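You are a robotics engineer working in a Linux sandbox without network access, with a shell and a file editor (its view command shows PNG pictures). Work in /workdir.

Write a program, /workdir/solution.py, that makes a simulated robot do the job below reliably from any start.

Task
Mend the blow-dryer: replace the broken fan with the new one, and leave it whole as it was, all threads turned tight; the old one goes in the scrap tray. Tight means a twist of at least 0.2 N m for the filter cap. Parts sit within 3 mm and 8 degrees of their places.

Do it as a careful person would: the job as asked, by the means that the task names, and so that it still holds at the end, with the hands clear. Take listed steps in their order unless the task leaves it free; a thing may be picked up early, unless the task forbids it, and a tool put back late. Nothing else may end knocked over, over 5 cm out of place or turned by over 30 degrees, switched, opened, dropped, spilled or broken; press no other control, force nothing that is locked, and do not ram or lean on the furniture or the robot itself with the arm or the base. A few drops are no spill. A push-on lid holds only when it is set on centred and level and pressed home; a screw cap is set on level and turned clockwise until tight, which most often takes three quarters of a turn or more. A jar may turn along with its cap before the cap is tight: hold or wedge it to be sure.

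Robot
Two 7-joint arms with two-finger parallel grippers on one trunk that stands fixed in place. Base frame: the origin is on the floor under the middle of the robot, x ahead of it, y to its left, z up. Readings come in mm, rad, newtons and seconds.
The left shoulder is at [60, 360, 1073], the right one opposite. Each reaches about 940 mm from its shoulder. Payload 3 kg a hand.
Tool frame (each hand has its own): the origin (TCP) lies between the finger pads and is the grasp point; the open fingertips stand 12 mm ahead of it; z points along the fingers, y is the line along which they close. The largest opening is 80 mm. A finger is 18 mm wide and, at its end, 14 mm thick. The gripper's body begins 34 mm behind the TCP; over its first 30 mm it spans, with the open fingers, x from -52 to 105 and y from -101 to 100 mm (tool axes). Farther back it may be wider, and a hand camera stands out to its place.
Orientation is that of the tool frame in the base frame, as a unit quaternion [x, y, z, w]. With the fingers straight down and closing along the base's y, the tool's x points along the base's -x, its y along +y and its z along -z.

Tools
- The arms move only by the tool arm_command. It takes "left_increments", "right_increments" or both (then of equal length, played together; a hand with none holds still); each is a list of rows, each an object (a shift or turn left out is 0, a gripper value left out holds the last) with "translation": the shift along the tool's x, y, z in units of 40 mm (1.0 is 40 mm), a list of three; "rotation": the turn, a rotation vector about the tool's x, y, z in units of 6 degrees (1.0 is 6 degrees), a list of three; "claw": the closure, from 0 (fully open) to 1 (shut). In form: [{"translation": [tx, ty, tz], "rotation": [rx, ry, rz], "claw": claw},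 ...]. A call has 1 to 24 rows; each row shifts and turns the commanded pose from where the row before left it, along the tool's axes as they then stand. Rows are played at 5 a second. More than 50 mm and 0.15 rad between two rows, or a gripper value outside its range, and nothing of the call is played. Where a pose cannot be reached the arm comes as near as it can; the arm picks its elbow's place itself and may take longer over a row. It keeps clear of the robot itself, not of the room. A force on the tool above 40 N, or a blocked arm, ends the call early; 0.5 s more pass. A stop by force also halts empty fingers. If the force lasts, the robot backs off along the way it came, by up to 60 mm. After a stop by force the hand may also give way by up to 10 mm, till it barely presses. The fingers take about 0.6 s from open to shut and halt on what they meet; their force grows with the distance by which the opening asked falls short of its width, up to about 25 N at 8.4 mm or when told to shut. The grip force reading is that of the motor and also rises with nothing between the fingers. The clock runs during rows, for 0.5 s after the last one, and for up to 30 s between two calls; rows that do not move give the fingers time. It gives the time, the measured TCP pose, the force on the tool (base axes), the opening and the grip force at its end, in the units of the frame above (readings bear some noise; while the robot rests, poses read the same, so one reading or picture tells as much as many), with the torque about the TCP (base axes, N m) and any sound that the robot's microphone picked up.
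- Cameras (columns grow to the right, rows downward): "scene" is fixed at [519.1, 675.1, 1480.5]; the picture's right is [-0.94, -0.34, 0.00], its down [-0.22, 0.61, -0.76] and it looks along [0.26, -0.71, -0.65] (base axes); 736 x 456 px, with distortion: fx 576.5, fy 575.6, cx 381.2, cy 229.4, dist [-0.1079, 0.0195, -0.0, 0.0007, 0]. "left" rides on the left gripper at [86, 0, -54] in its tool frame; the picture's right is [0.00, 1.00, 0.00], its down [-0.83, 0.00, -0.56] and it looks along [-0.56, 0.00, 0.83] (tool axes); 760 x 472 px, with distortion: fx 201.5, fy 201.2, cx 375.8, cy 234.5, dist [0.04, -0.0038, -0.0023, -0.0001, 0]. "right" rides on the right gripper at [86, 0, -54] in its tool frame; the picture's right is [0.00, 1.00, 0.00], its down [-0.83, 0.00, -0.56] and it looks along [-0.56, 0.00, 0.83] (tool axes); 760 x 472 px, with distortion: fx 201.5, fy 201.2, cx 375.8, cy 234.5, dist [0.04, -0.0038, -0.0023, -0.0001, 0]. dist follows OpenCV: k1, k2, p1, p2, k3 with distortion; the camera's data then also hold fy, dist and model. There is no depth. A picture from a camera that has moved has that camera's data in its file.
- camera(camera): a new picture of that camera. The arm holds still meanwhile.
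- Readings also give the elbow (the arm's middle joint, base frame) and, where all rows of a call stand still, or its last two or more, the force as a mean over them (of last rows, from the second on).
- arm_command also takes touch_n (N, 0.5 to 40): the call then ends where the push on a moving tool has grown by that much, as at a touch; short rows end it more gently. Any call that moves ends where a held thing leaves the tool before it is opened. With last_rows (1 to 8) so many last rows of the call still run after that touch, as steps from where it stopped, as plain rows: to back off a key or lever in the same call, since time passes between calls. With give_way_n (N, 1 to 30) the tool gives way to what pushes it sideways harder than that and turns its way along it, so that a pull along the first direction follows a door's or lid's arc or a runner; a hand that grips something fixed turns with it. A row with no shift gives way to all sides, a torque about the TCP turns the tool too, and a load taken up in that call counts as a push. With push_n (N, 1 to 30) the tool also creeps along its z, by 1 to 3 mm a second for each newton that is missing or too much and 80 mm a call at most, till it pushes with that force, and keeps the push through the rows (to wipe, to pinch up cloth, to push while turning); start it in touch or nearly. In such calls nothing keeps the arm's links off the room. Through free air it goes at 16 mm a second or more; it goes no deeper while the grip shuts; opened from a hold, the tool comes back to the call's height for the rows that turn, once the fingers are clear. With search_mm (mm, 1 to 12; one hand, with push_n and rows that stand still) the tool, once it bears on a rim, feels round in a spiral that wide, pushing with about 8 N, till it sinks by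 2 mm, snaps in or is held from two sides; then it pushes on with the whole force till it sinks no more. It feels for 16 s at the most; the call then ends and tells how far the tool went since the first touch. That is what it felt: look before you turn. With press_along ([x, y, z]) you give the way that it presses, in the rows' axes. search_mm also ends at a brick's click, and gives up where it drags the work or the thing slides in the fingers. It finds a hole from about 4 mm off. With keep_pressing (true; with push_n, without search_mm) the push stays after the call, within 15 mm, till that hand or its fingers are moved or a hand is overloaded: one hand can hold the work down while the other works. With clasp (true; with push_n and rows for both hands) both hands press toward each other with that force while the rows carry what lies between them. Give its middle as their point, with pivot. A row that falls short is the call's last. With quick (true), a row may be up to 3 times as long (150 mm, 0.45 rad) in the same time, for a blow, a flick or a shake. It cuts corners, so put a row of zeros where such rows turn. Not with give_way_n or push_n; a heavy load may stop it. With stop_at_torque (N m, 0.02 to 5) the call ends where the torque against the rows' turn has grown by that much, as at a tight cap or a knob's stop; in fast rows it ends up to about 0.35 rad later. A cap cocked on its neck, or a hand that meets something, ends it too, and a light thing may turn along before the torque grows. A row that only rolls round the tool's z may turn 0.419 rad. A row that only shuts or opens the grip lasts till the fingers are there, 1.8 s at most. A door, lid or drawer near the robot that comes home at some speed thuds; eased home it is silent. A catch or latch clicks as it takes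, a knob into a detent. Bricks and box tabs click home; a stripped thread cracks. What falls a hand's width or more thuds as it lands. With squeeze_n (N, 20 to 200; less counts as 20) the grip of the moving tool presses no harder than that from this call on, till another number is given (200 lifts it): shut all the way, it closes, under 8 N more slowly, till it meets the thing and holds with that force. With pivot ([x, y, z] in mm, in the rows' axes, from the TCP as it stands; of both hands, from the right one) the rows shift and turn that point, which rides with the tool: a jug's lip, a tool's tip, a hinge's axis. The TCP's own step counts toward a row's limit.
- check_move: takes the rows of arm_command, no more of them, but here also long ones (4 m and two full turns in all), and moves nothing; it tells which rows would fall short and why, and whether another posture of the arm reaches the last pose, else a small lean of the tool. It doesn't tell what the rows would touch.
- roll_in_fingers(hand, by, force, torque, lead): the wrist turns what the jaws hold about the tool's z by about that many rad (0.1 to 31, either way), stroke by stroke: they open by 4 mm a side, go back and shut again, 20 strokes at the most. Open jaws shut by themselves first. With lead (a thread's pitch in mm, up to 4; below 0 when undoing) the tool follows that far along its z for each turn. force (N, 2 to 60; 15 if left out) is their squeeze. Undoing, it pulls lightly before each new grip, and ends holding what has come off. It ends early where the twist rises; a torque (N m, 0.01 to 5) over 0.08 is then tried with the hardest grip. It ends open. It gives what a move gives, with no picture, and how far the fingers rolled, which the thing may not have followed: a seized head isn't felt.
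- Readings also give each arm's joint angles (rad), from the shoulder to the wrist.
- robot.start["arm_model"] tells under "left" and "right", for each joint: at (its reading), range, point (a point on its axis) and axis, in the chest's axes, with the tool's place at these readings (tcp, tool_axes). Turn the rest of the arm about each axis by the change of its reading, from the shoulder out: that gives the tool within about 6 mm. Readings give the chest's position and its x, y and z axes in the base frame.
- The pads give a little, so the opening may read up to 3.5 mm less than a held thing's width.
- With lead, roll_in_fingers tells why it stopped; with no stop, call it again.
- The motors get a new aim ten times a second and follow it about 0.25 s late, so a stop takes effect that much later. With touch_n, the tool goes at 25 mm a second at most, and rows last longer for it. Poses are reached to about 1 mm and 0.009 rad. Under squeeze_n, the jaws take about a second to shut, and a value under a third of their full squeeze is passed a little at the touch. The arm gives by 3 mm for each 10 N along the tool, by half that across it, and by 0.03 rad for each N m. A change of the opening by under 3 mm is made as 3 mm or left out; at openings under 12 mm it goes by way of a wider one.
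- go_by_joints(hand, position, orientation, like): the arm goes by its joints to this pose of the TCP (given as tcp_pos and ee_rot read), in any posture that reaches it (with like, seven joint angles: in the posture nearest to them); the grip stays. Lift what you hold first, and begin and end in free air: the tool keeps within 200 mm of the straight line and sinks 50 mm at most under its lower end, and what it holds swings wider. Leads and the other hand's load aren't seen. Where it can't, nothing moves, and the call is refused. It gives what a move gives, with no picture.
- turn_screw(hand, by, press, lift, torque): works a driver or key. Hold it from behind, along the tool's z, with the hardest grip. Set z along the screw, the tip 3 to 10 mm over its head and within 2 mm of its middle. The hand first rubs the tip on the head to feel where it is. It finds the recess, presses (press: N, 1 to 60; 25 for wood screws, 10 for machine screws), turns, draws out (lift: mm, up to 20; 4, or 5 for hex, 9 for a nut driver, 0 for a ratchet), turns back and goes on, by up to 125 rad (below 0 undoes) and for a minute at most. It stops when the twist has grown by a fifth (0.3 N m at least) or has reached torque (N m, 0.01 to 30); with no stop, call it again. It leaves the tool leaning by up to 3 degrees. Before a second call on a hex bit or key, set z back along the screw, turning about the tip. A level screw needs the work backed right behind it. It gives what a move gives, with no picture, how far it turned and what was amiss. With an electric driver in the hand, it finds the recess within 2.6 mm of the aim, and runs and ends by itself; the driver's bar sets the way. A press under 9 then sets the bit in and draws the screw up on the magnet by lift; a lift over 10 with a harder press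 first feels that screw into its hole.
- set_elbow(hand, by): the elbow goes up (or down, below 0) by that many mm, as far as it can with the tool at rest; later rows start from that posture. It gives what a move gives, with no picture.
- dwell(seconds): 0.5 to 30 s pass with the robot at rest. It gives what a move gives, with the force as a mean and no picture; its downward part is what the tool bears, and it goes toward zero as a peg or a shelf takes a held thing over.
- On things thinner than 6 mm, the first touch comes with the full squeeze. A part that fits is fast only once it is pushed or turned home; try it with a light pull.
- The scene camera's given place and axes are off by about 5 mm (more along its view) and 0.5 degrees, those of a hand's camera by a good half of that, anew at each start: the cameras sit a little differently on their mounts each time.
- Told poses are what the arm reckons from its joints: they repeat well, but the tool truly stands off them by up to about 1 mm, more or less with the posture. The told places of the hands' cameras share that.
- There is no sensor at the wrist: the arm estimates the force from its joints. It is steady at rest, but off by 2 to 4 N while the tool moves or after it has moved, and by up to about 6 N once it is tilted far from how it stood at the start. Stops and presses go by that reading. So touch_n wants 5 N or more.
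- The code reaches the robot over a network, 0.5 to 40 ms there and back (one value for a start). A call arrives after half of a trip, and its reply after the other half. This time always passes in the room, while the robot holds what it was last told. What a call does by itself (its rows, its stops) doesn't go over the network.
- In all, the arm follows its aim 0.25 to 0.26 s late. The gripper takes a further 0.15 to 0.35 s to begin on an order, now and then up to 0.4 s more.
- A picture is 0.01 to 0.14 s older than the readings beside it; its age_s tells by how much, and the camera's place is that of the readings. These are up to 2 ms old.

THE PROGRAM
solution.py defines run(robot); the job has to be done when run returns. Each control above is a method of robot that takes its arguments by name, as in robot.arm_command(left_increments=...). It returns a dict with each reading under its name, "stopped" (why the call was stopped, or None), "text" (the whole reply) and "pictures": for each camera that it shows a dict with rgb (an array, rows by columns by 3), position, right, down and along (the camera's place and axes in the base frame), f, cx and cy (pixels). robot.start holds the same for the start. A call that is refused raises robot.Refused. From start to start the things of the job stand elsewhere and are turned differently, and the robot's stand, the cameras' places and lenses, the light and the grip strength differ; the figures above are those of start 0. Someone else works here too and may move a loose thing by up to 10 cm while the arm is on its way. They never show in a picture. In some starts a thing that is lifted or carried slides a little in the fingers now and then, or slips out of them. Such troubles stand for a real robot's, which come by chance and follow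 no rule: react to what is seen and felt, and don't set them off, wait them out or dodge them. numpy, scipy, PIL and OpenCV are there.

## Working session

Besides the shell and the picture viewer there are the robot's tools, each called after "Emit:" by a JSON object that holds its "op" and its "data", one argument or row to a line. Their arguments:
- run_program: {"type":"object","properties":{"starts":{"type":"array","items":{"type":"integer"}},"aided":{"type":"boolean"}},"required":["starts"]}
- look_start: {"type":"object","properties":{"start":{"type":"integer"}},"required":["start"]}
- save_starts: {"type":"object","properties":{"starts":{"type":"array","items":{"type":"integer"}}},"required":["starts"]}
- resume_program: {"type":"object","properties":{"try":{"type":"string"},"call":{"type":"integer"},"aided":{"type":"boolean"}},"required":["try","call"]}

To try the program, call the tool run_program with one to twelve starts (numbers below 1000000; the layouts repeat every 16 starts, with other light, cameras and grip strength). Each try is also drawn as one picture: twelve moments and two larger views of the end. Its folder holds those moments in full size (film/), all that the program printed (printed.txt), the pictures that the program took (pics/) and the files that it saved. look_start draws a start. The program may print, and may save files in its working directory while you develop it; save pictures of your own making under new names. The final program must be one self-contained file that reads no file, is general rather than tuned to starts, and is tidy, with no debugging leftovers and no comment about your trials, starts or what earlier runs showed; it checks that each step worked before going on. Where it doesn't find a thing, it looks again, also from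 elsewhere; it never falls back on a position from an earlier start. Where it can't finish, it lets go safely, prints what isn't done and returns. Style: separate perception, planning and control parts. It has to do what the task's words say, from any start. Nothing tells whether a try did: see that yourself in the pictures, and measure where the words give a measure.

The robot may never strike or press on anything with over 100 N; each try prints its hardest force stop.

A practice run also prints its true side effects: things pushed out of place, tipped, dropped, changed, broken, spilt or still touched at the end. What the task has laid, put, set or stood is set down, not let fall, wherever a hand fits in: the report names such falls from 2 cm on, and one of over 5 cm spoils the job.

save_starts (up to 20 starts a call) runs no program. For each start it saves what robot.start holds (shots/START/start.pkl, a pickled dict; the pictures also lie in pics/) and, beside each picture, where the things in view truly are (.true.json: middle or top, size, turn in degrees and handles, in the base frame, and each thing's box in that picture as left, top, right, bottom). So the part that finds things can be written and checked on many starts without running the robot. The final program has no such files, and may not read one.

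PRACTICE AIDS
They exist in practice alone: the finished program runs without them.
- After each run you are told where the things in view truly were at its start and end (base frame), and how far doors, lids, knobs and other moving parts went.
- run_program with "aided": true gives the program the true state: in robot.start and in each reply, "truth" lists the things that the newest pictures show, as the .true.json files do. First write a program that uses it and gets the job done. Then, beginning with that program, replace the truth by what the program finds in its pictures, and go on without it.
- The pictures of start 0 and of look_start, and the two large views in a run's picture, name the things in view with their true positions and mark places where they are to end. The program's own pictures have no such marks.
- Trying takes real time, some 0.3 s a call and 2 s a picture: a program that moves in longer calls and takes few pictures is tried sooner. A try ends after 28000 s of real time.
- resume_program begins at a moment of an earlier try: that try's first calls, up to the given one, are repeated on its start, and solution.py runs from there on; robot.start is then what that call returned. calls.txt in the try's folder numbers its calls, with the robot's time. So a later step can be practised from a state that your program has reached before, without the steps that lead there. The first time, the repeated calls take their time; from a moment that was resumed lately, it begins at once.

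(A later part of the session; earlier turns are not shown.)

```bash
cd /workdir; wc -l src/*.py; cat src/a_head.py src/c_plan.py src/d_ctrl.py
```

```text
   74 src/a_head.py
   68 src/b0_scene.py
  244 src/b1_view.py
  171 src/b2_survey.py
  149 src/b3_parts.py
  344 src/c_plan.py
  182 src/d_ctrl.py
  399 src/e_job.py
 1631 total
"""Replace the broken fan of a blow-dryer that stands nose-down in its stand.

Filter cap and lint basket come off and wait on the mat, the old fan goes in the scrap tray, the new
one is pressed on, and basket and cap go back. Lengths are in mm, in the base frame unless stated.
"""
import itertools
from collections import Counter
from dataclasses import dataclass, field, replace
from functools import cached_property

import cv2
import numpy as np
from scipy import ndimage, optimize
from scipy.spatial.transform import Rotation

UP = np.array([0.0, 0.0, 1.0])


@dataclass(frozen=True)
class Part:
    """A round part. Heights count from its foot, the seat's from the bench."""
    name: str
    radius: float
    height: float
    seat: float
    grip_width: float
    tips_above_foot: float

    def middle_height(self, tilt):
        """How high its middle is when it touches the bench at a tilt."""
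        a = np.radians(tilt)
        return self.radius * abs(np.sin(a)) + self.height / 2 * abs(np.cos(a))


CAP = Part("filter cap", 29.5, 52.0, 118.0, 58.5, 25.0)
BASKET = Part("lint basket", 23.0, 38.5, 124.0, 45.4, 16.5)
OLD_FAN = Part("broken fan", 19.5, 24.0, 131.0, 13.0, 13.5)
NEW_FAN = Part("new fan", 19.5, 24.0, 131.0, 13.0, 13.5)

THREAD_PITCH, THREAD_LENGTH = 3.0, 6.0
HANDLE_TOP, MOTOR_TOP, SHAFT_TIP = 105.0, 130.0, 146.0
TRAY_HALF, TRAY_RIM, TRAY_FLOOR = 50.0, 26.0, 4.0
LOW_CLUTTER = 42.0
FULL_OPENING = 80.0


class Trouble(Exception):
    """A step could not be done."""


def unit(v):
    return v / np.linalg.norm(v, axis=-1, keepdims=True)


def turn(axis, degrees):
    return Rotation.from_euler(axis, degrees, degrees=True).as_matrix()


def heading(degrees):
    a = np.radians(degrees)
    return np.stack([np.cos(a), np.sin(a), np.zeros_like(a)], -1)


def attitude(yaw, lean=0.0):
    """Fingers down with the camera behind them as seen along yaw; lean tips the fingers forward."""
    return turn("z", yaw) @ np.diag([-1.0, 1.0, -1.0]) @ turn("y", -lean)


def at_height(point, z):
    return np.array([point[0], point[1], z], float)


def lattice(*axes):
    return np.stack(np.meshgrid(*axes, indexing="ij"), -1).reshape(-1, len(axes))


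# ---------------------------------------------------------------------------------------------
# Planning
# ---------------------------------------------------------------------------------------------

SHOULDER = {"left": np.array([60.0, 360.0, 1073.0]), "right": np.array([60.0, -360.0, 1073.0])}
OUTWARD = {"left": 1, "right": -1}
YAW_RANGE = {"left": (-200, 70), "right": (-70, 200)}
AMPLE_ROOM = 16.0
# Over the bench: here a hand passes over everything, even with a part that has slid down in its fingers.
PASSING_HEIGHT = 230.0
BODY_ROUNDING, WRIST_RADIUS = 10.0, 70.0
MOST_LEAN = {CAP: 0, BASKET: 15}
TIPPING_LEANS, LEAST_TIP, ASTRIDE = range(-55, 36, 10), 65, 8.0
# The gripper's body, its camera and the forearm's end, as corners in the tool frame.
BODY_BOXES = [
    [(-18, -101, -112), (18, 101, -34)],
    [(-28, -65, -112), (28, 65, -38)],
    [(-52, -16, -84), (-22, 16, -40)],
    [(70, -16, -82), (106, 16, -42)],
    [(22, -8, -100), (72, 8, -58)],
    [(-48, -48, -260), (48, 48, -102)],
]


@dataclass(frozen=True)
class Pose:
    point: np.ndarray
    yaw: float = 0.0
    lean: float = 0.0

    @property
    def axes(self):
        return attitude(self.yaw, self.lean)

    def shifted(self, by):
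        return Pose(self.point + by, self.yaw, self.lean)

    def lifted_to(self, z):
        return Pose(at_height(self.point, z), self.yaw, self.lean)


def steps_between(start, goal, step, turn_step):
    """The poses after start, up to goal, at most a step in mm and a turn in degrees apart."""
    shift, yaw, lean = goal.point - start.point, goal.yaw - start.yaw, goal.lean - start.lean
    count = max(1, int(np.ceil(max(np.linalg.norm(shift) / step, np.hypot(yaw, lean) / turn_step))))
    return [Pose(start.point + share * shift, start.yaw + share * yaw, start.lean + share * lean)
            for share in np.arange(1, count + 1) / count]


def spare_reach(side, pose):
    """How much farther the arm could stretch at this pose."""
    fingers = pose.axes[:, 2]
    to_wrist = pose.point - 207 * fingers - SHOULDER[side]
    along = to_wrist @ fingers
    return 719 - np.hypot(np.linalg.norm(to_wrist - along * fingers) - 88, along)


def wrist_middle(side, pose):
    fingers, back = pose.axes[:, 2], at_height(SHOULDER[side] - pose.point, 0)
    return pose.point - 207 * fingers + 88 * unit(back - (back @ fingers) * fingers)


def within_reach(side, pose, spare=12.0):
    """The pose, drawn back toward the shoulder as far as the arm needs."""
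    back = unit(at_height(SHOULDER[side] - pose.point, 0))
    while spare_reach(side, pose) < spare:
        pose = pose.shifted(4 * back)
    return pose


def hand_boxes(opening):
    h = opening / 2
    fingers = [[(-9, h, -8), (9, h + 14, 12)], [(-9, -h - 14, -8), (9, -h, 12)],
               [(-11, h, -34), (11, h + 27, -8)], [(-11, -h - 27, -34), (11, -h, -8)]]
    return np.array(BODY_BOXES + fingers, np.float32)


def box_points(low, high, spacing=6.0):
    grid = lattice(*[np.linspace(a, b, int((b - a) / spacing) + 2) for a, b in zip(low, high)])
    return grid[((grid == low) | (grid == high)).any(1)]


def post_points(foot, radius, height):
    ring = radius * heading(np.arange(0, 360, 340 / radius))
    side = [ring + z * UP for z in np.linspace(0, height, int(height / 6) + 2)]
    return foot + np.vstack(side + [ring / 2 + height * UP, [height * UP]])


def hand_points(pose, opening):
    return pose.point + np.vstack([box_points(*box, 12.0) for box in hand_boxes(opening)]) @ pose.axes.T


class Obstacles:
    """Points on everything that a hand has to keep off, above a level bench."""

    def __init__(self, bench, clouds):
        self.bench = bench
        self.points = np.vstack(clouds).astype(np.float32)

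    def near(self, places):
        middle = np.mean(places, axis=0)
        radius = 310 + np.linalg.norm(places - middle, axis=1).max()
        return Obstacles(self.bench, [self.points[np.linalg.norm(self.points - middle, axis=1) < radius]])

    def room(self, side, pose, opening):
        boxes, axes = hand_boxes(opening), pose.axes
        middle, half = boxes.mean(1), (boxes[:, 1] - boxes[:, 0]) / 2
        lowest = (middle @ axes[2] - half @ np.abs(axes[2]))[:len(BODY_BOXES)].min()
        local = ((self.points - pose.point) @ axes).astype(np.float32)
        local = local[(local[:, 2] < 12 + AMPLE_ROOM) & (np.abs(local[:, 0] - 27) < 79 + AMPLE_ROOM)]
        rounding = BODY_ROUNDING * (np.arange(len(boxes), dtype=np.float32) < 2)
        outside = np.maximum(np.abs(local[:, None] - middle) - half + rounding[:, None], 0)
        nearest = (np.sqrt((outside ** 2).sum(-1)) - rounding).min(initial=AMPLE_ROOM)
        wrist = wrist_middle(side, pose).astype(np.float32)
        to_wrist = np.linalg.norm(self.points - wrist, axis=1).min(initial=wrist[2] - self.bench)
        return min(nearest, to_wrist - WRIST_RADIUS, pose.point[2] + lowest - self.bench)


def obstacles(scene, ignoring=None, extra=(), trim=0.0):
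    """All that stands on the bench. The clutter's columns are an outer bound, which trim lowers."""
    along_handle = turn("z", scene.handle).T
    sheet = scene.axis + lattice([0.0], np.arange(-400, 401, 6.0), np.arange(0, 261, 6.0))
    sheet[:, 0] -= scene.backdrop.distance(sheet) / scene.backdrop.normal[0]
    clouds = [post_points(scene.axis, 36, CAP.seat), post_points(scene.axis, 28, scene.dryer_height),
              scene.axis + box_points((25, -14, 0), (136, 14, HANDLE_TOP)) @ along_handle,
              scene.axis + box_points((85, -27, 0), (97, 27, 96)) @ along_handle,
              sheet, scene.clutter - trim * UP, *extra]
    foot = scene.lying.get(ignoring, scene.axis)
    clouds.append(scene.low_clutter[np.linalg.norm((scene.low_clutter - foot)[:, :2], axis=1) > 55])
    walls = box_points((-TRAY_HALF, -TRAY_HALF, 0), (TRAY_HALF, TRAY_HALF, TRAY_RIM))
    clouds.append(scene.tray + walls[np.abs(walls[:, :2]).max(1) == TRAY_HALF] @ turn("z", scene.tray_yaw).T)
    clouds += [post_points(foot, part.radius, part.height) for part, foot in scene.lying.items() if part != ignoring]
    return Obstacles(scene.bench, clouds)


def grip_height(part, lean=0.0):
    """Height of the TCP over the foot of a gripped part."""
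    a = np.radians(abs(lean))
    return part.tips_above_foot + 12 * np.cos(a) + 9 * np.sin(a)


def approach_opening(part):
    return min(FULL_OPENING, part.grip_width + 20)


def yaws(side, step=10):
    return range(YAW_RANGE[side][0], YAW_RANGE[side][1] + 1, step)


def ranked(side, options, around, opening, least_room=2.0):
    """Of (pose, cost) options, the poses that are clear and in reach, best first."""
    if not options:
        return []
    around, scored = around.near([pose.point for pose, _ in options]), []
    for pose, cost in options:
        reach = min(spare_reach(side, pose), spare_reach(side, pose.shifted(50 * UP)))
        room = around.room(side, pose, opening) if reach > 0 else -np.inf
        if room >= least_room:
            scored.append((cost - room - 0.2 * min(reach, 15), len(scored), pose))
    return [pose for *_, pose in sorted(scored)]


def sides_by_reach(point):
    """The arms, first the one that best reaches straight down on a point."""
    return sorted(SHOULDER, key=lambda side: -spare_reach(side, Pose(point)))


def grasps(scene, sides, part):
    """Lists of ways for an arm to take an upright part off the bench, from the roomiest to the tightest."""
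    foot, leaning = scene.lying[part], sorted(range(-25, 41, 5), key=abs)
    passes = [((0,), 0, 6), (leaning, 0, 2), (leaning, 15, 2), (leaning, 30, 2), (leaning, 30, -2)]
    for leans, trim, least_room in passes:
        for side in sides:
            options = [(Pose(foot + grip_height(part, lean) * UP, yaw, lean), 0.2 * abs(lean) + 0.01 * abs(yaw))
                       for lean in leans for yaw in yaws(side, 5)]
            yield side, ranked(side, options, obstacles(scene, part, trim=trim), approach_opening(part), least_room)


def fittings(scene, side, part, grip):
    """Poses that hold a part upright on its seat: the cap along its axis, the basket best turned as it was."""
    if abs(grip.lean) > MOST_LEAN.get(part, 90):
        return []
    wanted = grip.yaw - scene.turned[part] if part == BASKET else 0
    poses = [Pose(scene.seat(part) + grip_height(part, grip.lean) * UP, yaw, grip.lean)
             for yaw in sorted(yaws(side, 5), key=lambda yaw: -heading(yaw - wanted)[0])]
    return [pose for pose in poses if spare_reach(side, pose.shifted(30 * UP)) > -2]


def open_spots(scene, part):
    """Bare spots of the mat with their costs, best first: near the dryer and well off everything else."""
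    things = obstacles(scene, ignoring=part).points[::3, :2]
    spots = []
    for spot in scene.bare_spots:
        gap = min(np.linalg.norm(things - spot[:2], axis=1).min(), scene.inside_mat(spot) + 4) - part.radius
        if gap > 20:
            spots.append((spot, 0.02 * np.linalg.norm(spot - scene.axis) - 0.3 * min(gap, 65)))
    return sorted(spots, key=lambda option: option[1])


def parking_places(scene, side, part, lean):
    """Poses that stand a held part on the mat."""
    options = [(Pose(spot + grip_height(part, lean) * UP, yaw, lean), cost + 0.02 * abs(yaw))
               for spot, cost in open_spots(scene, part)[:80] for yaw in (0, 40, -40)]
    return ranked(side, options, obstacles(scene, ignoring=part), approach_opening(part), least_room=6.0)


def carrying_height(scene, side, part, start, goal):
    """The least height at which a hand and the part it holds pass well clear of everything."""
    around = obstacles(scene, ignoring=part).near([start.point, goal.point])
    bulk = np.hypot(part.radius, grip_height(part)) + AMPLE_ROOM

    def is_clear(pose):
        return (np.linalg.norm(around.points - pose.point, axis=1).min(initial=np.inf) > bulk
                and around.room(side, pose, FULL_OPENING) > 12)

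    heights = np.arange(max(start.point[2], goal.point[2]) + 40, scene.bench + PASSING_HEIGHT, 20)
    clear = (z for z in heights if all(map(is_clear, steps_between(start.lifted_to(z), goal.lifted_to(z), 15, 7.5))))
    return next(clear, scene.bench + PASSING_HEIGHT)


def astride(middle, yaw, lean):
    """The pose in which the fingertips reach just past a part's middle."""
    return Pose(middle - ASTRIDE * attitude(yaw, lean)[:, 2], yaw, lean)


def carried_top(lie, grip, yaw, lean):
    """Where the top of a gripped part points once the hand has turned to another yaw and lean."""
    return attitude(yaw, lean) @ grip.axes.T @ lie.axes[:, 2]


def tipped(lie, grip, lean):
    """How many degrees nearer to upright a gripped part is once the hand is at another lean."""
    return lie.tilt - np.degrees(np.arccos(np.clip(carried_top(lie, grip, 0, lean)[2], -1, 1)))


def grips_across(side, lie, must_tip):
    """Grips across the axis of a fallen part, with their costs."""
    options = []
    for yaw in lie.yaw + np.arange(-540, 541, 15 if lie.tilt == 180 else 180):
        for lean in TIPPING_LEANS if YAW_RANGE[side][0] <= yaw <= YAW_RANGE[side][1] else ():
            grip = astride(lie.middle, yaw, lean)
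            gain = max(tipped(lie, grip, other) for other in (TIPPING_LEANS[1], TIPPING_LEANS[-2]))
            if gain >= LEAST_TIP or not must_tip:
                options.append((grip, -0.2 * gain if must_tip else 0.2 * abs(lean)))
    return options


def tipping_grasps(scene, part, lie):
    """Lists of ways for an arm to take a fallen part, first those from which it can be tipped."""
    for must_tip, trim, least_room in ((True, 0, 4), (False, 0, 4), (False, 30, 0)):
        for side in sides_by_reach(lie.middle):
            around = obstacles(scene, part, trim=trim)
            yield side, ranked(side, grips_across(side, lie, must_tip), around, FULL_OPENING, least_room)


def leads_on(around, part, lie, grip, pose):
    """Whether a fallen part that is let go at a pose comes to stand upright, or else can be tipped from there."""
    top = carried_top(lie, grip, pose.yaw, pose.lean)
    if top[2] > 0.7:
        return True
    tilt = 180 if top[2] < -0.7 else 90
    middle = at_height(pose.point + ASTRIDE * pose.axes[:, 2], around.bench + part.middle_height(tilt))
    after = Lie(middle, tilt, np.degrees(np.arctan2(top[1], top[0])))
    return any(ranked(side, grips_across(side, after, True), around, FULL_OPENING, 6) for side in SHOULDER)


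def tipping_places(scene, side, part, lie, grip):
    """Poses that set a fallen part on the mat: tipped toward upright or else as it is, and not set to roll off."""
    around, spots, poses = obstacles(scene, ignoring=part), open_spots(scene, part), []
    spots = spots[::len(spots) // 25 + 1]
    for leans in ([lean for lean in TIPPING_LEANS if tipped(lie, grip, lean) >= LEAST_TIP], [grip.lean]):
        options = []
        for (spot, cost), yaw, lean in itertools.product(spots, yaws(side, 20), leans):
            gain, across = tipped(lie, grip, lean), abs(carried_top(lie, grip, yaw, lean)[1])
            pose = astride(spot + part.middle_height(lie.tilt - gain) * UP, yaw, lean)
            options.append((pose, cost - 0.4 * gain + 8 * across + 0.02 * abs(yaw - grip.yaw)))
        clear = ranked(side, options, around, FULL_OPENING, least_room=6.0)
        poses += [*itertools.islice((pose for pose in clear if leads_on(around, part, lie, grip, pose)), 5), *clear[:2]]
    return poses


def holds_on_handle(scene, side):
    """Poses that rest shut fingertips on the handle, leaning away to leave room over the fan."""
    spot = scene.axis + 55 * heading(scene.handle) + HANDLE_TOP * UP
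    options = []
    for yaw, lean in itertools.product(yaws(side), (45, 52)):
        aside = abs((yaw - scene.handle) % 360 - 180)
        if aside <= 70:
            axes = attitude(yaw, lean)
            options.append((Pose(spot - axes @ (9, 0, 12), yaw, lean), 0.1 * aside + 0.1 * lean))
    around = obstacles(scene)
    around.points = around.points[np.linalg.norm(around.points - spot, axis=1) > 45]
    return ranked(side, options, around, 0.0)


def pulls(scene, side, foot, other_hand):
    """Ways to take a seated fan by its hub beside the hand that holds the dryer down."""
    around = obstacles(scene, extra=[hand_points(other_hand, 0.0), hand_points(other_hand.shifted(-30 * UP), 0.0)])
    around.points = around.points[np.linalg.norm(around.points[:, :2] - foot[:2], axis=1) > 30]
    options = [(Pose(foot + grip_height(OLD_FAN, lean) * UP, yaw, lean), 0.1 * lean + 0.01 * abs(yaw))
               for lean in (0, 8, 15, 22, 28) for yaw in yaws(side)]
    return ranked(side, options, around, approach_opening(OLD_FAN), least_room=5.0)


def tray_places(scene, side, held_lean):
    """Poses that set the old fan on the tray's floor, at most a little tilted."""
    options = []
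    for offset in lattice((-15, 0, 15), (-15, 0, 15), (0,)):
        foot = scene.tray + turn("z", scene.tray_yaw) @ offset + TRAY_FLOOR * UP
        for tilt, yaw in itertools.product((0, 7, 14), yaws(side)):
            lean = held_lean - tilt
            point = foot + (grip_height(OLD_FAN, held_lean) + OLD_FAN.radius * np.sin(np.radians(tilt))) * UP
            options.append((Pose(point, yaw, lean), 0.2 * tilt + 0.08 * np.linalg.norm(offset) + 0.03 * abs(yaw)))
    return ranked(side, options, obstacles(scene), OLD_FAN.grip_width + 10)


def tour_poses(scene, side, round_number):
    """Where an arm looks down on the bench from; later rounds look from other places."""
    outward, away = OUTWARD[side], 30 * round_number
    spots = [(-110 - away, 60 - away), (-110 + away, 190), (-15 - away, 185)]
    return [within_reach(side, Pose(scene.axis + (x, outward * y, 250))) for x, y in spots]


def inspection_poses(side, top, round_number):
    """Two poses from which the hand's camera sees the top of the dryer from different sides."""
    pair = ((-70, 0), (-105, -30), (30, -45))[round_number]
    return [within_reach(side, Pose(top + (32 + 6 * round_number) * UP, OUTWARD[side] * yaw), 2) for yaw in pair]


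def circling_poses(scene, side, spot):
    """Poses from which the hand's camera sees a spot of the bench from all round, each as low as there is room."""
    around, poses = obstacles(scene), []
    for yaw in OUTWARD[side] * np.array([60, 0, -75, -150]):
        column = [within_reach(side, Pose(at_height(spot, scene.bench + z) - 25 * heading(yaw), yaw))
                  for z in (140, 185, PASSING_HEIGHT)]
        poses.append(next((pose for pose in column if around.room(side, pose, FULL_OPENING) > 12), column[-1]))
    return poses


def peck_offsets():
    """Where to try a part that does not go in at once: on the spot, then on two rings round it."""
    return np.vstack([np.zeros(3), 1.5 * heading(np.arange(0, 360, 60)), 3.0 * heading(np.arange(0, 360, 36))])


# ---------------------------------------------------------------------------------------------
# Control
# ---------------------------------------------------------------------------------------------

PART_GONE = "left the tool"


class Lost(Trouble):
    """A part is not where it was thought to be, in the fingers or near a point."""

    def __init__(self, message, point):
        super().__init__(message)
        self.point = point


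class Missing(Trouble):
    """A part is nowhere to be found."""


class Link:
    """The robot and its newest readings."""

    def __init__(self, robot):
        self.robot = robot
        self.reading = robot.start

    def ask(self, control, **arguments):
        try:
            return getattr(self.robot, control)(**arguments)
        except self.robot.Refused as refusal:
            raise Trouble(f"{control} was refused: {refusal}") from None

    def call(self, control, **arguments):
        """Use a control that moves the robot, and keep its readings."""
        self.reading = self.ask(control, **arguments)
        return self.reading

    def heard(self, sound):
        return any(line.startswith("heard") and sound in line for line in self.reading["text"].splitlines())


class Hand:
    """One arm with its gripper and camera."""

    def __init__(self, link, side):
        self.link, self.side = link, side
        self.mount = None
        self.holding = None
        self.grip = None

    def read(self, name):
        return np.array(self.link.reading[f"{self.side}_{name}"], float)

    @property
    def point(self):
        return self.read("tcp_pos")

    @property
    def axes(self):
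        return Rotation.from_quat(self.read("ee_rot")).as_matrix()

    @property
    def gap(self):
        return float(self.read("finger_gap"))

    @property
    def lift_force(self):
        return self.read("wrist_force")[2]

    @property
    def pose(self):
        axes = self.axes
        yaw = np.degrees(np.arctan2(-axes[0, 1], axes[1, 1]))
        wrist = np.degrees(self.read("joint angles")[6] - 0.45) * (1 if self.side == "left" else -1)
        yaw += 360 * round((wrist - yaw) / 360)
        return Pose(self.point, yaw, np.degrees(np.arctan2(axes[:, 2] @ heading(yaw), -axes[2, 2])))

    def rows_along(self, path, step=40.0, turn_step=7.5):
        rows, point, axes = [], self.point, self.axes
        for start, goal in itertools.pairwise([self.pose, *path]):
            for pose in steps_between(start, goal, step, turn_step):
                rotation = Rotation.from_matrix(axes.T @ pose.axes).as_rotvec(degrees=True)
                rows.append({"translation": (axes.T @ (pose.point - point) / 40).tolist(),
                             "rotation": (rotation / 6).tolist()})
                point, axes = pose.point, pose.axes
        return rows

    def command(self, rows, **options):
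        """Play rows. Returns why they were cut short, or None."""
        for first in range(0, len(rows), 24):
            reply = self.link.call("arm_command", **{f"{self.side}_increments": rows[first:first + 24]}, **options)
            self.check_hold()
            if reply["stopped"]:
                return reply["stopped"]
        return None

    def check_hold(self):
        part = self.holding
        if part and (self.gap < part.grip_width - 5 or PART_GONE in (self.link.reading["stopped"] or "")):
            self.holding = None
            raise Lost(f"the {part.name} slipped out of the fingers", self.point)

    def can_follow(self, *path):
        rows = self.rows_along(path, step=120.0, turn_step=40.0)
        reply = self.link.ask("check_move", **{f"{self.side}_increments": rows})
        return "every row is in reach" in reply["text"]

    def move(self, *path, step=40.0):
        stopped = self.command(self.rows_along(path, step))
        if stopped and PART_GONE in stopped:
            stopped = self.command(self.rows_along(path, step))
        if stopped and np.linalg.norm(self.point - path[-1].point) > 6:
            raise Trouble(f"the {self.side} arm did not get through: {stopped}")

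    def settle(self, pose, within=0.35):
        """Move to a pose, and correct until the readings agree with it sideways."""
        self.move(pose, step=20.0)
        for _ in range(4):
            if np.linalg.norm((self.point - pose.point)[:2]) <= within:
                break
            self.move(pose)

    def path_over(self, pose, height):
        """Up to a safe height, across, and no farther down than that."""
        now = self.pose
        rise = [within_reach(self.side, now.lifted_to(height), 0.0)] if now.point[2] < height - 3 else []
        return rise + [within_reach(self.side, pose.lifted_to(max(height, pose.point[2])), 0.0)]

    def lower(self, pose, step=5.0, force=6.0):
        """Go gently toward a pose. Returns whether something was touched on the way."""
        return bool(self.command(self.rows_along([pose], step), touch_n=force))

    def touch_down(self, pose):
        """Go down until the load bears. A touch above the pose counts only if it is felt there again."""
        for _ in range(4):
            before = self.point[2]
            touched = self.lower(pose.shifted(-10 * UP), step=4.0)
            if not touched or self.point[2] < pose.point[2] + 2 or self.point[2] > before - 3:
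                return

    def shift(self, by, step=20.0, **options):
        """Shift the commanded pose, which keeps whatever push the hand already has."""
        count = max(1, int(np.ceil(np.linalg.norm(by) / step)))
        return self.command([{"translation": (self.axes.T @ by / count / 40).tolist()}] * count, **options)

    def open(self, opening=FULL_OPENING):
        self.holding = None
        self.command([{"claw": 1 - opening / FULL_OPENING}])

    def take(self, part, pose, leeway=2.0):
        """Come down round a part and shut the fingers on it."""
        self.open(approach_opening(part))
        self.settle(pose.shifted((part.height - part.tips_above_foot + 10) * UP))
        if self.lower(pose, force=8.0) and self.point[2] > pose.point[2] + leeway:
            raise Trouble(f"the fingers met something on the way to the {part.name}")
        self.command([{"claw": 1.0}])
        if abs(self.gap - part.grip_width) > leeway + 0.5:
            self.open(approach_opening(part))
            raise Lost(f"the fingers did not get hold of the {part.name}", self.point)
        self.holding, self.grip = part, pose

    def let_go(self, opening, rise):
        self.open(opening)
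        self.move(within_reach(self.side, self.pose.shifted(rise * UP), -3.0), step=15.0)

    def screw(self, way, torque, goal):
        """Turn what the fingers hold along its thread. Returns whether that ended with the goal's words."""
        self.holding = None
        for _ in range(3):
            stopped = self.link.call("roll_in_fingers", hand=self.side, by=16 * way, force=25, torque=torque,
                                     lead=THREAD_PITCH * way)["stopped"]
            if stopped:
                return goal in stopped
        return False

    def look(self):
        picture = self.link.ask("camera", camera=self.side)["pictures"][self.side]
        if self.mount is None and self.gap > FULL_OPENING - 5:
            self.mount = calibrated_mount(View(picture, self.point, self.axes, self.gap))
        return View(picture, self.point, self.axes, self.gap, self.mount)
```

```bash
cd /workdir; cat src/e_job.py; cat src/b0_scene.py; ls runs/036_start15 | head; ls runs/036_start15/pics | head -80 | tr '\n' ' '; sed -n 228,242p runs/036_start15/calls.txt
```

```text
# ---------------------------------------------------------------------------------------------
# The job
# ---------------------------------------------------------------------------------------------

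ATTEMPTS = 8
LOOK_ROUNDS = 3
TIGHT_TORQUE = 0.5
# How far above its seat a part is still clear of the dryer, and below what height it counts as gone in.
ENTRY = {NEW_FAN: (18.0, 8.0), BASKET: (34.0, 4.5), CAP: (48.0, 9.0)}


class Job:
    """The steps of the repair. Each checks its own result and is tried again after a trouble."""

    def __init__(self, robot):
        self.link = Link(robot)
        self.hands = {side: Hand(self.link, side) for side in SHOULDER}
        self.scene = None
        self.worker = None

    def run(self):
        steps = [("find the dryer, the tray and the new fan", self.survey, None),
                 ("take off the filter cap", self.set_aside, CAP),
                 ("take out the lint basket", self.set_aside, BASKET),
                 ("put the broken fan in the scrap tray", self.scrap, OLD_FAN),
                 ("press the new fan on", self.put_on, NEW_FAN),
                 ("put the lint basket back", self.put_on, BASKET),
                 ("screw the filter cap tight", self.put_on, CAP)]
        undone = [words for words, *_ in steps]
        for words, step, part in steps:
            try:
                self.persist(step, part) if part else step()
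                undone.remove(words)
            except Trouble as trouble:
                print(f"Could not {words}, because {trouble}.")
                if not (isinstance(trouble, Missing) and part == OLD_FAN):
                    break
        self.withdraw()
        print(f"Not done: {'; '.join(undone)}." if undone else "The blow-dryer is mended.")

    def persist(self, step, part):
        trouble = None
        for _ in range(ATTEMPTS):
            try:
                if trouble:
                    print(f"Trying again, because {trouble}.")
                    self.recover(part, trouble)
                return step(part)
            except Missing:
                raise
            except Trouble as newest:
                trouble = newest
        raise trouble

    def recover(self, part, trouble):
        """Get back to empty hands, with the part on the dryer or upright in a known place."""
        scene = self.scene
        for hand in self.hands.values():
            self.unload(hand)
            hand.move(*hand.path_over(hand.pose, self.height))
        if isinstance(trouble, Lost):
            scene.fitted = [other for other in scene.fitted if other != part]
            if np.linalg.norm((trouble.point - scene.axis)[:2]) < 45 and self.look_at_dryer(part) is not None:
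                scene.fitted.append(part)
        scene.lying.pop(part, None)
        if part not in scene.fitted:
            self.search(part)

    def withdraw(self):
        for action, hand in itertools.product((self.unload, self.put_back, self.rest), self.hands.values()):
            try:
                action(hand)
            except Trouble as trouble:
                print(f"The {hand.side} hand could not be cleared, because {trouble}.")

    # Moving about

    @property
    def height(self):
        return self.scene.bench + PASSING_HEIGHT if self.scene else 1050.0

    def rest(self, hand):
        home = Pose(np.array([480.0, 380.0 * OUTWARD[hand.side], 1050.0]))
        if np.linalg.norm(hand.point - home.point) > 20:
            hand.move(*hand.path_over(home, self.height))

    def use(self, side):
        """One hand, with the other out of its way."""
        for hand in self.hands.values():
            if hand.side != side:
                self.rest(hand)
        return self.hands[side]

    def travel(self, hand, pose):
        hand.move(*hand.path_over(pose, self.height), pose)

    def first_reachable(self, hand, poses, purpose):
        for pose in poses[:15]:
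            if hand.can_follow(*hand.path_over(pose, self.height), pose):
                return pose
        raise Trouble(f"the {hand.side} hand has no clear way to {purpose}")

    # Looking

    def survey(self):
        views, axis = [], None
        for x, y in ((600, 200), (560, 130), (620, 330)):
            for hand in self.hands.values():
                self.travel(hand, Pose(np.array([x, y * OUTWARD[hand.side], 1070.0])))
                hand.open()
            views += [hand.look() for hand in self.hands.values()]
            axis = find_dryer(views)
            if axis is not None:
                break
        else:
            raise Trouble("the dryer was not found")
        scene = self.scene = Scene(axis, 0.0)
        self.worker = self.hands[sides_by_reach(scene.seat(CAP) + 60 * UP)[0]]
        for round_number in range(LOOK_ROUNDS):
            views += self.tour(round_number)
            scene.axis = fit_shape(views, CAP_EDGES, scene.seat(CAP), (5, 5, 5))[0] - CAP.seat * UP
            scene.axis = self.inspect(CAP) - CAP.seat * UP
            missing = describe_bench(views, scene)
            if not missing:
                return
        raise Trouble(f"{missing} was not found")

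    def tour(self, round_number):
        """Pictures of the whole bench from above; the working hand takes the last of them."""
        views = []
        for hand in sorted(self.hands.values(), key=lambda hand: hand is self.worker):
            self.use(hand.side)
            for pose in tour_poses(self.scene, hand.side, round_number):
                self.travel(hand, pose)
                views.append(hand.look())
        return views

    def look_at_dryer(self, part):
        """The foot of a part on the dryer, or with no part the motor's top; None if it is not seen there."""
        hand, scene = self.use(self.worker.side), self.scene
        top = scene.axis + (part.seat + part.height if part else SHAFT_TIP - 10) * UP
        for round_number in range(LOOK_ROUNDS):
            views = []
            for pose in inspection_poses(hand.side, top, round_number):
                if np.linalg.norm((hand.point - pose.point)[:2]) < 40:
                    hand.move(pose)
                else:
                    self.travel(hand, pose)
                hand.open()
                views.append(hand.look())
            found = find_seated(views, scene, part) if part else find_motor(views, scene)
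            if found is not None:
                return found
        return None

    def inspect(self, part):
        found = self.look_at_dryer(part)
        if found is None:
            raise Lost(f"the {part.name if part else 'bare motor'} was not seen on the dryer", self.scene.axis)
        return found

    def search(self, part):
        """Look over the whole bench for a part, and stand it up if it has fallen over."""
        scene = self.scene
        for round_number in range(LOOK_ROUNDS):
            views = self.tour(round_number)
            self.tray_has_stayed(views)
            found = (find_cup if part in CUPS else find_standing)(views, scene, part, scene.axis, 330)
            if found is not None:
                scene.lying[part] = self.stand_up(part, found.middle) if part in CUPS else found
                return
        raise Missing(f"the {part.name} was not found on the bench")

    def look_round(self, part, spot):
        """How a cap or basket lies near a spot, from pictures taken all round it."""
        hand, views = self.use(sides_by_reach(spot)[0]), []
        for pose in circling_poses(self.scene, hand.side, spot):
            self.travel(hand, pose)
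            hand.open()
            views.append(hand.look())
        lie = find_cup(views, self.scene, part, spot, 100)
        if lie is None:
            raise Lost(f"the {part.name} is not where it was", spot)
        return lie

    def has_stayed(self, hand, part, within):
        """Look for a part on the bench, note where it is, and tell whether that is where it was."""
        before = self.scene.lying[part]
        foot = find_again(hand.look(), self.scene, part)
        if foot is None:
            raise Lost(f"the {part.name} is not where it was", before)
        self.scene.lying[part] = foot
        return np.linalg.norm(foot - before) < within

    def tray_has_stayed(self, views):
        """Note where the tray is if the views show it, and tell whether that is where it was."""
        before, found = self.scene.tray, find_tray(views, self.scene)
        if found:
            self.scene.tray, self.scene.tray_yaw = found
        return bool(found) and np.linalg.norm(self.scene.tray - before) < 8

    # Taking and setting down

    def take_off(self, part):
        """Lift a part off the dryer. Returns the hand that holds it."""
        foot = self.inspect(part)
        hand = self.pull_off(part, foot) if part in (OLD_FAN, NEW_FAN) else self.lift_off(part, foot)
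        self.scene.fitted.remove(part)
        return hand

    def lift_off(self, part, foot):
        hand = self.worker
        hand.take(part, Pose(foot + grip_height(part) * UP))
        if part == CAP and foot[2] < self.scene.seat(CAP)[2] + THREAD_LENGTH - 1:
            if not hand.screw(-1, 0.8, "come off"):
                hand.open()
                raise Trouble("the filter cap did not come off its thread")
            hand.holding = part
        hand.move(within_reach(hand.side, hand.pose.lifted_to(self.height), -3.0), step=10.0)
        return hand

    def pull_off(self, part, foot):
        """One hand holds the dryer down by its handle while the other pulls the fan off its shaft."""
        sides = sorted(SHOULDER, key=lambda side: -OUTWARD[side] * heading(self.scene.handle)[1])
        holder, puller = self.use(sides[0]), self.hands[sides[1]]
        hold = self.first_reachable(holder, holds_on_handle(self.scene, holder.side), "the handle")
        holder.move(*holder.path_over(hold, self.height))
        holder.open(0.0)
        holder.move(hold.shifted(15 * UP))
        try:
            if not holder.lower(hold.shifted(-10 * UP), step=3.0) or holder.point[2] > hold.point[2] + 6:
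                raise Trouble("the handle was not felt in its place")
            holder.shift(-5 * UP, step=2.0)
            pull = self.first_reachable(puller, pulls(self.scene, puller.side, foot, hold), f"the {part.name}")
            puller.open(approach_opening(part))
            self.travel(puller, pull.shifted(28 * UP))
            puller.take(part, pull)
            puller.shift(32 * UP, step=3.0)
            if not self.link.heard("pop") and puller.lift_force < -7:
                puller.lower(pull, force=8.0)
                puller.open(approach_opening(part))
                raise Trouble(f"the {part.name} did not come off its shaft")
            puller.move(within_reach(puller.side, puller.pose.shifted(15 * UP), 2.0))
        finally:
            holder.move(hold.shifted(15 * UP), hold.shifted(20 * UP - 130 * hold.axes[:, 2]))
            self.rest(holder)
        return puller

    def fetch(self, part, sides):
        """Take a part off the bench, following it if it has been moved. Returns the hand, still at the bench."""
        scene = self.scene
        for _ in range(ATTEMPTS):
            hand, pose = self.plan_grasp(part, grasps(scene, sides, part))
            planned_at = scene.lying[part]
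            hand.move(*hand.path_over(pose, self.height))
            if not self.has_stayed(hand, part, 8):
                continue
            hand.open(approach_opening(part))
            hand.move(pose.shifted(45 * UP))
            if self.has_stayed(hand, part, 4):
                hand.take(part, pose.shifted(scene.lying[part] - planned_at))
                return hand
        raise Trouble(f"the {part.name} did not stay in one place")

    def plan_grasp(self, part, ways):
        for side, poses in ways:
            for pose in poses[:8]:
                hand = self.use(side)
                if hand.can_follow(*hand.path_over(pose, self.height), pose):
                    return hand, pose
        raise Trouble(f"there is no room to take the {part.name}")

    def set_down(self, hand, pose, opening):
        """Carry the held part to a pose, lower it until it bears, and let go of it."""
        part = hand.holding
        if np.linalg.norm((hand.point - pose.point)[:2]) > 10 or hand.point[2] < pose.point[2] + 32:
            hand.move(*hand.path_over(pose, carrying_height(self.scene, hand.side, part, hand.pose, pose)))
        hand.move(pose.shifted(32 * UP))
        hand.touch_down(pose)
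        self.scene.lying[part] = at_height(pose.point, self.scene.bench)
        self.scene.turned[part] += pose.yaw - hand.grip.yaw
        hand.let_go(opening, 60)

    def unload(self, hand):
        """Stand what a hand holds on the mat."""
        part = hand.holding
        if part:
            places = parking_places(self.scene, hand.side, part, hand.grip.lean)
            self.set_down(hand, self.first_reachable(hand, places, "a bare spot"), approach_opening(part))

    def put_back(self, hand):
        """Set what a hand holds down where it was taken."""
        if hand.holding:
            self.set_down(hand, hand.grip, approach_opening(hand.holding))

    def stand_up(self, part, spot):
        """Tip a cap or basket on its foot, by a quarter turn at a time. Returns where it stands."""
        scene = self.scene
        for _ in range(ATTEMPTS):
            lie = self.look_round(part, spot)
            if not lie.tilt:
                return lie.foot(part)
            scene.lying[part] = at_height(lie.middle, scene.bench)
            hand, grip = self.plan_grasp(part, tipping_grasps(scene, part, lie))
            hand.move(*hand.path_over(grip, self.height))
            hand.take(part, grip, leeway=4.0)
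            places = tipping_places(scene, hand.side, part, lie, grip)
            self.set_down(hand, self.first_reachable(hand, places, "a bare spot"), part.grip_width + 10)
            spot = scene.lying.pop(part)
        raise Trouble(f"the {part.name} could not be stood up")

    # The steps

    def set_aside(self, part):
        if part in self.scene.fitted:
            hand = self.take_off(part)
            self.unload(hand)
            self.has_stayed(hand, part, 8)

    def scrap(self, part):
        scene = self.scene
        if part in scene.lying and scene.in_tray(scene.lying[part]):
            return
        hand = self.take_off(part) if part in scene.fitted else self.fetch(part, sides_by_reach(scene.tray + 200 * UP))
        scene.lying.pop(part, None)
        for _ in range(3):
            pose = self.first_reachable(self.use(hand.side), tray_places(scene, hand.side, hand.grip.lean), "the tray")
            hand.move(*hand.path_over(pose, self.height - 30))
            if self.tray_has_stayed([hand.look()]):
                hand.move(pose.shifted(85 * UP))
                if self.tray_has_stayed([hand.look()]):
                    break
        else:
            raise Trouble("the scrap tray did not stay in one place")
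        self.set_down(hand, pose, part.grip_width + 10)
        hand.move(pose.shifted(90 * UP))
        self.tray_has_stayed([hand.look()])
        self.has_stayed(hand, part, 8)
        if not scene.in_tray(scene.lying[part]):
            raise Trouble(f"the {part.name} is beside the tray")

    def put_on(self, part):
        scene = self.scene
        self.set_aside(part)
        if scene.target is None:
            scene.target = self.inspect(scene.fitted[-1] if scene.fitted else None)
        hand = self.fetch(part, sorted(SHOULDER, key=lambda side: side != self.worker.side))
        gripped = (scene.lying.pop(part) - hand.point) @ hand.axes * (1, 0, 1)
        hand.move(hand.pose.shifted(40 * UP), step=15.0)
        poses = fittings(scene, hand.side, part, hand.grip) if hand is self.worker else []
        if not poses:
            raise Trouble(f"the {part.name} has to be gripped anew")
        self.insert(part, poses[0], gripped)
        scene.fitted.append(part)
        scene.turned[part] += poses[0].yaw - hand.grip.yaw
        scene.target = None
        fast = self.press_home() if part == NEW_FAN else part == BASKET or hand.screw(1, TIGHT_TORQUE, "torque asked")
        hand.let_go(approach_opening(part), part.height + 10)
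        if not fast:
            raise Trouble(f"the {part.name} did not get fast")
        foot = self.inspect(part)
        if np.linalg.norm(foot - scene.seat(part)) > 3.5:
            raise Trouble(f"the {part.name} does not sit in its place")
        scene.target = foot

    def insert(self, part, pose, gripped):
        """Lower the held part into its seat, trying round about if it comes to rest on a rim."""
        hand, (clear, gone_in) = self.worker, ENTRY[part]
        hand.move(*hand.path_over(pose, pose.point[2] + clear + 27))
        carried = find_held(hand.look(), part, gripped)
        if carried is None or np.linalg.norm(carried - gripped) > 3.0:
            raise Trouble(f"the {part.name} has slid in the fingers")
        foot = at_height(self.scene.target, self.scene.seat(part)[2])
        pose = Pose(foot - pose.axes @ (carried + gripped) / 2, pose.yaw, pose.lean)
        for offset in peck_offsets():
            hand.settle(pose.shifted(offset + clear * UP))
            hand.lower(pose.shifted(offset - 8 * UP), step=3.0, force=5.0)
            if hand.point[2] < pose.point[2] + gone_in:
                return
            hand.move(hand.pose.lifted_to(pose.point[2] + clear), step=6.0)
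        self.scene.target = None
        raise Trouble(f"the {part.name} did not go in")

    def press_home(self):
        """Push the held fan down its shaft. Returns whether it snapped on."""
        hand, snapped = self.worker, self.link.heard("snap")
        for _ in range(16):
            if snapped or hand.lift_force > 32:
                break
            hand.shift(-2 * UP)
            snapped = self.link.heard("snap")
        hand.shift(max(hand.lift_force, 0.0) / 2.2 * UP)
        return snapped


def run(robot):
    Job(robot).run()


@dataclass(frozen=True)
class Plane:
    point: np.ndarray
    normal: np.ndarray

    def distance(self, points):
        return (points - self.point) @ self.normal


@dataclass(frozen=True)
class Lie:
    """How a part rests: its middle, how far its top is tilted from upright, and toward which heading."""
    middle: np.ndarray
    tilt: float = 0.0
    yaw: float = 0.0

    @property
    def axes(self):
        return turn("z", self.yaw) @ turn("y", self.tilt)

    def foot(self, part):
        return self.middle - part.height / 2 * self.axes[:, 2]


@dataclass
class Scene:
    """What is known of the bench. Places are those of a thing's foot."""
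    axis: np.ndarray
    handle: float
    target: np.ndarray = None
    tray: np.ndarray = None
    tray_yaw: float = 0.0
    backdrop: Plane = None
    mat: np.ndarray = None
    bare_spots: np.ndarray = None
    clutter: np.ndarray = None
    low_clutter: np.ndarray = None
    first_views: list = None
    lying: dict = field(default_factory=dict)
    turned: Counter = field(default_factory=Counter)
    fitted: list = field(default_factory=lambda: [OLD_FAN, BASKET, CAP])

    @property
    def bench(self):
        return self.axis[2]

    @property
    def dryer_height(self):
        return max([SHAFT_TIP] + [part.seat + part.height for part in self.fitted])

    def seat(self, part):
        return self.axis + part.seat * UP

    def inside_mat(self, points):
        """How far points lie inside the mat's border; below zero they are outside."""
        middles = (self.mat + np.roll(self.mat, 1, axis=0)) / 2
        inward = unit(self.mat.mean(0) - middles)
        return (points[..., :2] @ inward.T - (middles * inward).sum(1)).min(-1)

    def in_tray(self, foot):
        return np.abs((foot - self.tray) @ turn("z", self.tray_yaw))[:2].max() < TRAY_HALF - 10

    def has_room(self, feet, part):
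        """Where a part could stand: before the sheet and beside the dryer's stand."""
        return ((self.backdrop.distance(feet) > 0.7 * part.radius)
                & (np.linalg.norm((feet - self.axis)[..., :2], axis=-1) > 28 + part.radius))
005_survey-.pkl
006_survey-.pkl
009_survey-tour-.pkl
011_survey-tour-.pkl
013_survey-tour-.pkl
016_survey-tour-.pkl
018_survey-tour-.pkl
020_survey-tour-.pkl
023_survey-inspect-lookatdryer-filter.pkl
026_survey-inspect-lookatdryer-filter.pkl
000_left.json 000_left.png 000_right.json 000_right.png 000_scene.json 000_scene.png 005_left.json 005_left.png 006_right.json 006_right.png 010_right.json 010_right.png 012_right.json 012_right.png 015_right.json 015_right.png 019_left.json 019_left.png 021_left.json 021_left.png 023_left.json 023_left.png 027_left.json 027_left.png 030_left.json 030_left.png 034_left.json 034_left.png 037_left.json 037_left.png 054_left.json 054_left.png 057_left.json 057_left.png 061_left.json 061_left.png 075_left.json 075_left.png 078_left.json 078_left.png 082_left.json 082_left.png 100_right.json 100_right.png 102_right.json 102_right.png 105_right.json 105_right.png 108_left.json 108_left.png 110_left.json 110_left.png 112_left.json 112_left.png 116_left.json 116_left.png 119_left.json 119_left.png 122_left.json 122_left.png 126_left.json 126_left.png 144_left.json 144_left.png 147_left.json 147_left.png 150_left.json 150_left.png 154_left.json 154_left.png 174_left.json 174_left.png 178_left.json 178_left.png 181_left.json 181_left.png 184_left.json 184_left.png 203_left.json 203_left.png 228 407.9 s camera
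229 411.6 s arm_command
230 412.4 s arm_command
231 412.4 s camera
232 413.4 s check_move
233 415.8 s arm_command
234 416.9 s arm_command
235 419.2 s arm_command
236 420.1 s arm_command
237 422.4 s arm_command
238 423.1 s arm_command
239 428.4 s arm_command
240 429.5 s arm_command
241 432.7 s arm_command
242 432.7 s camera
```

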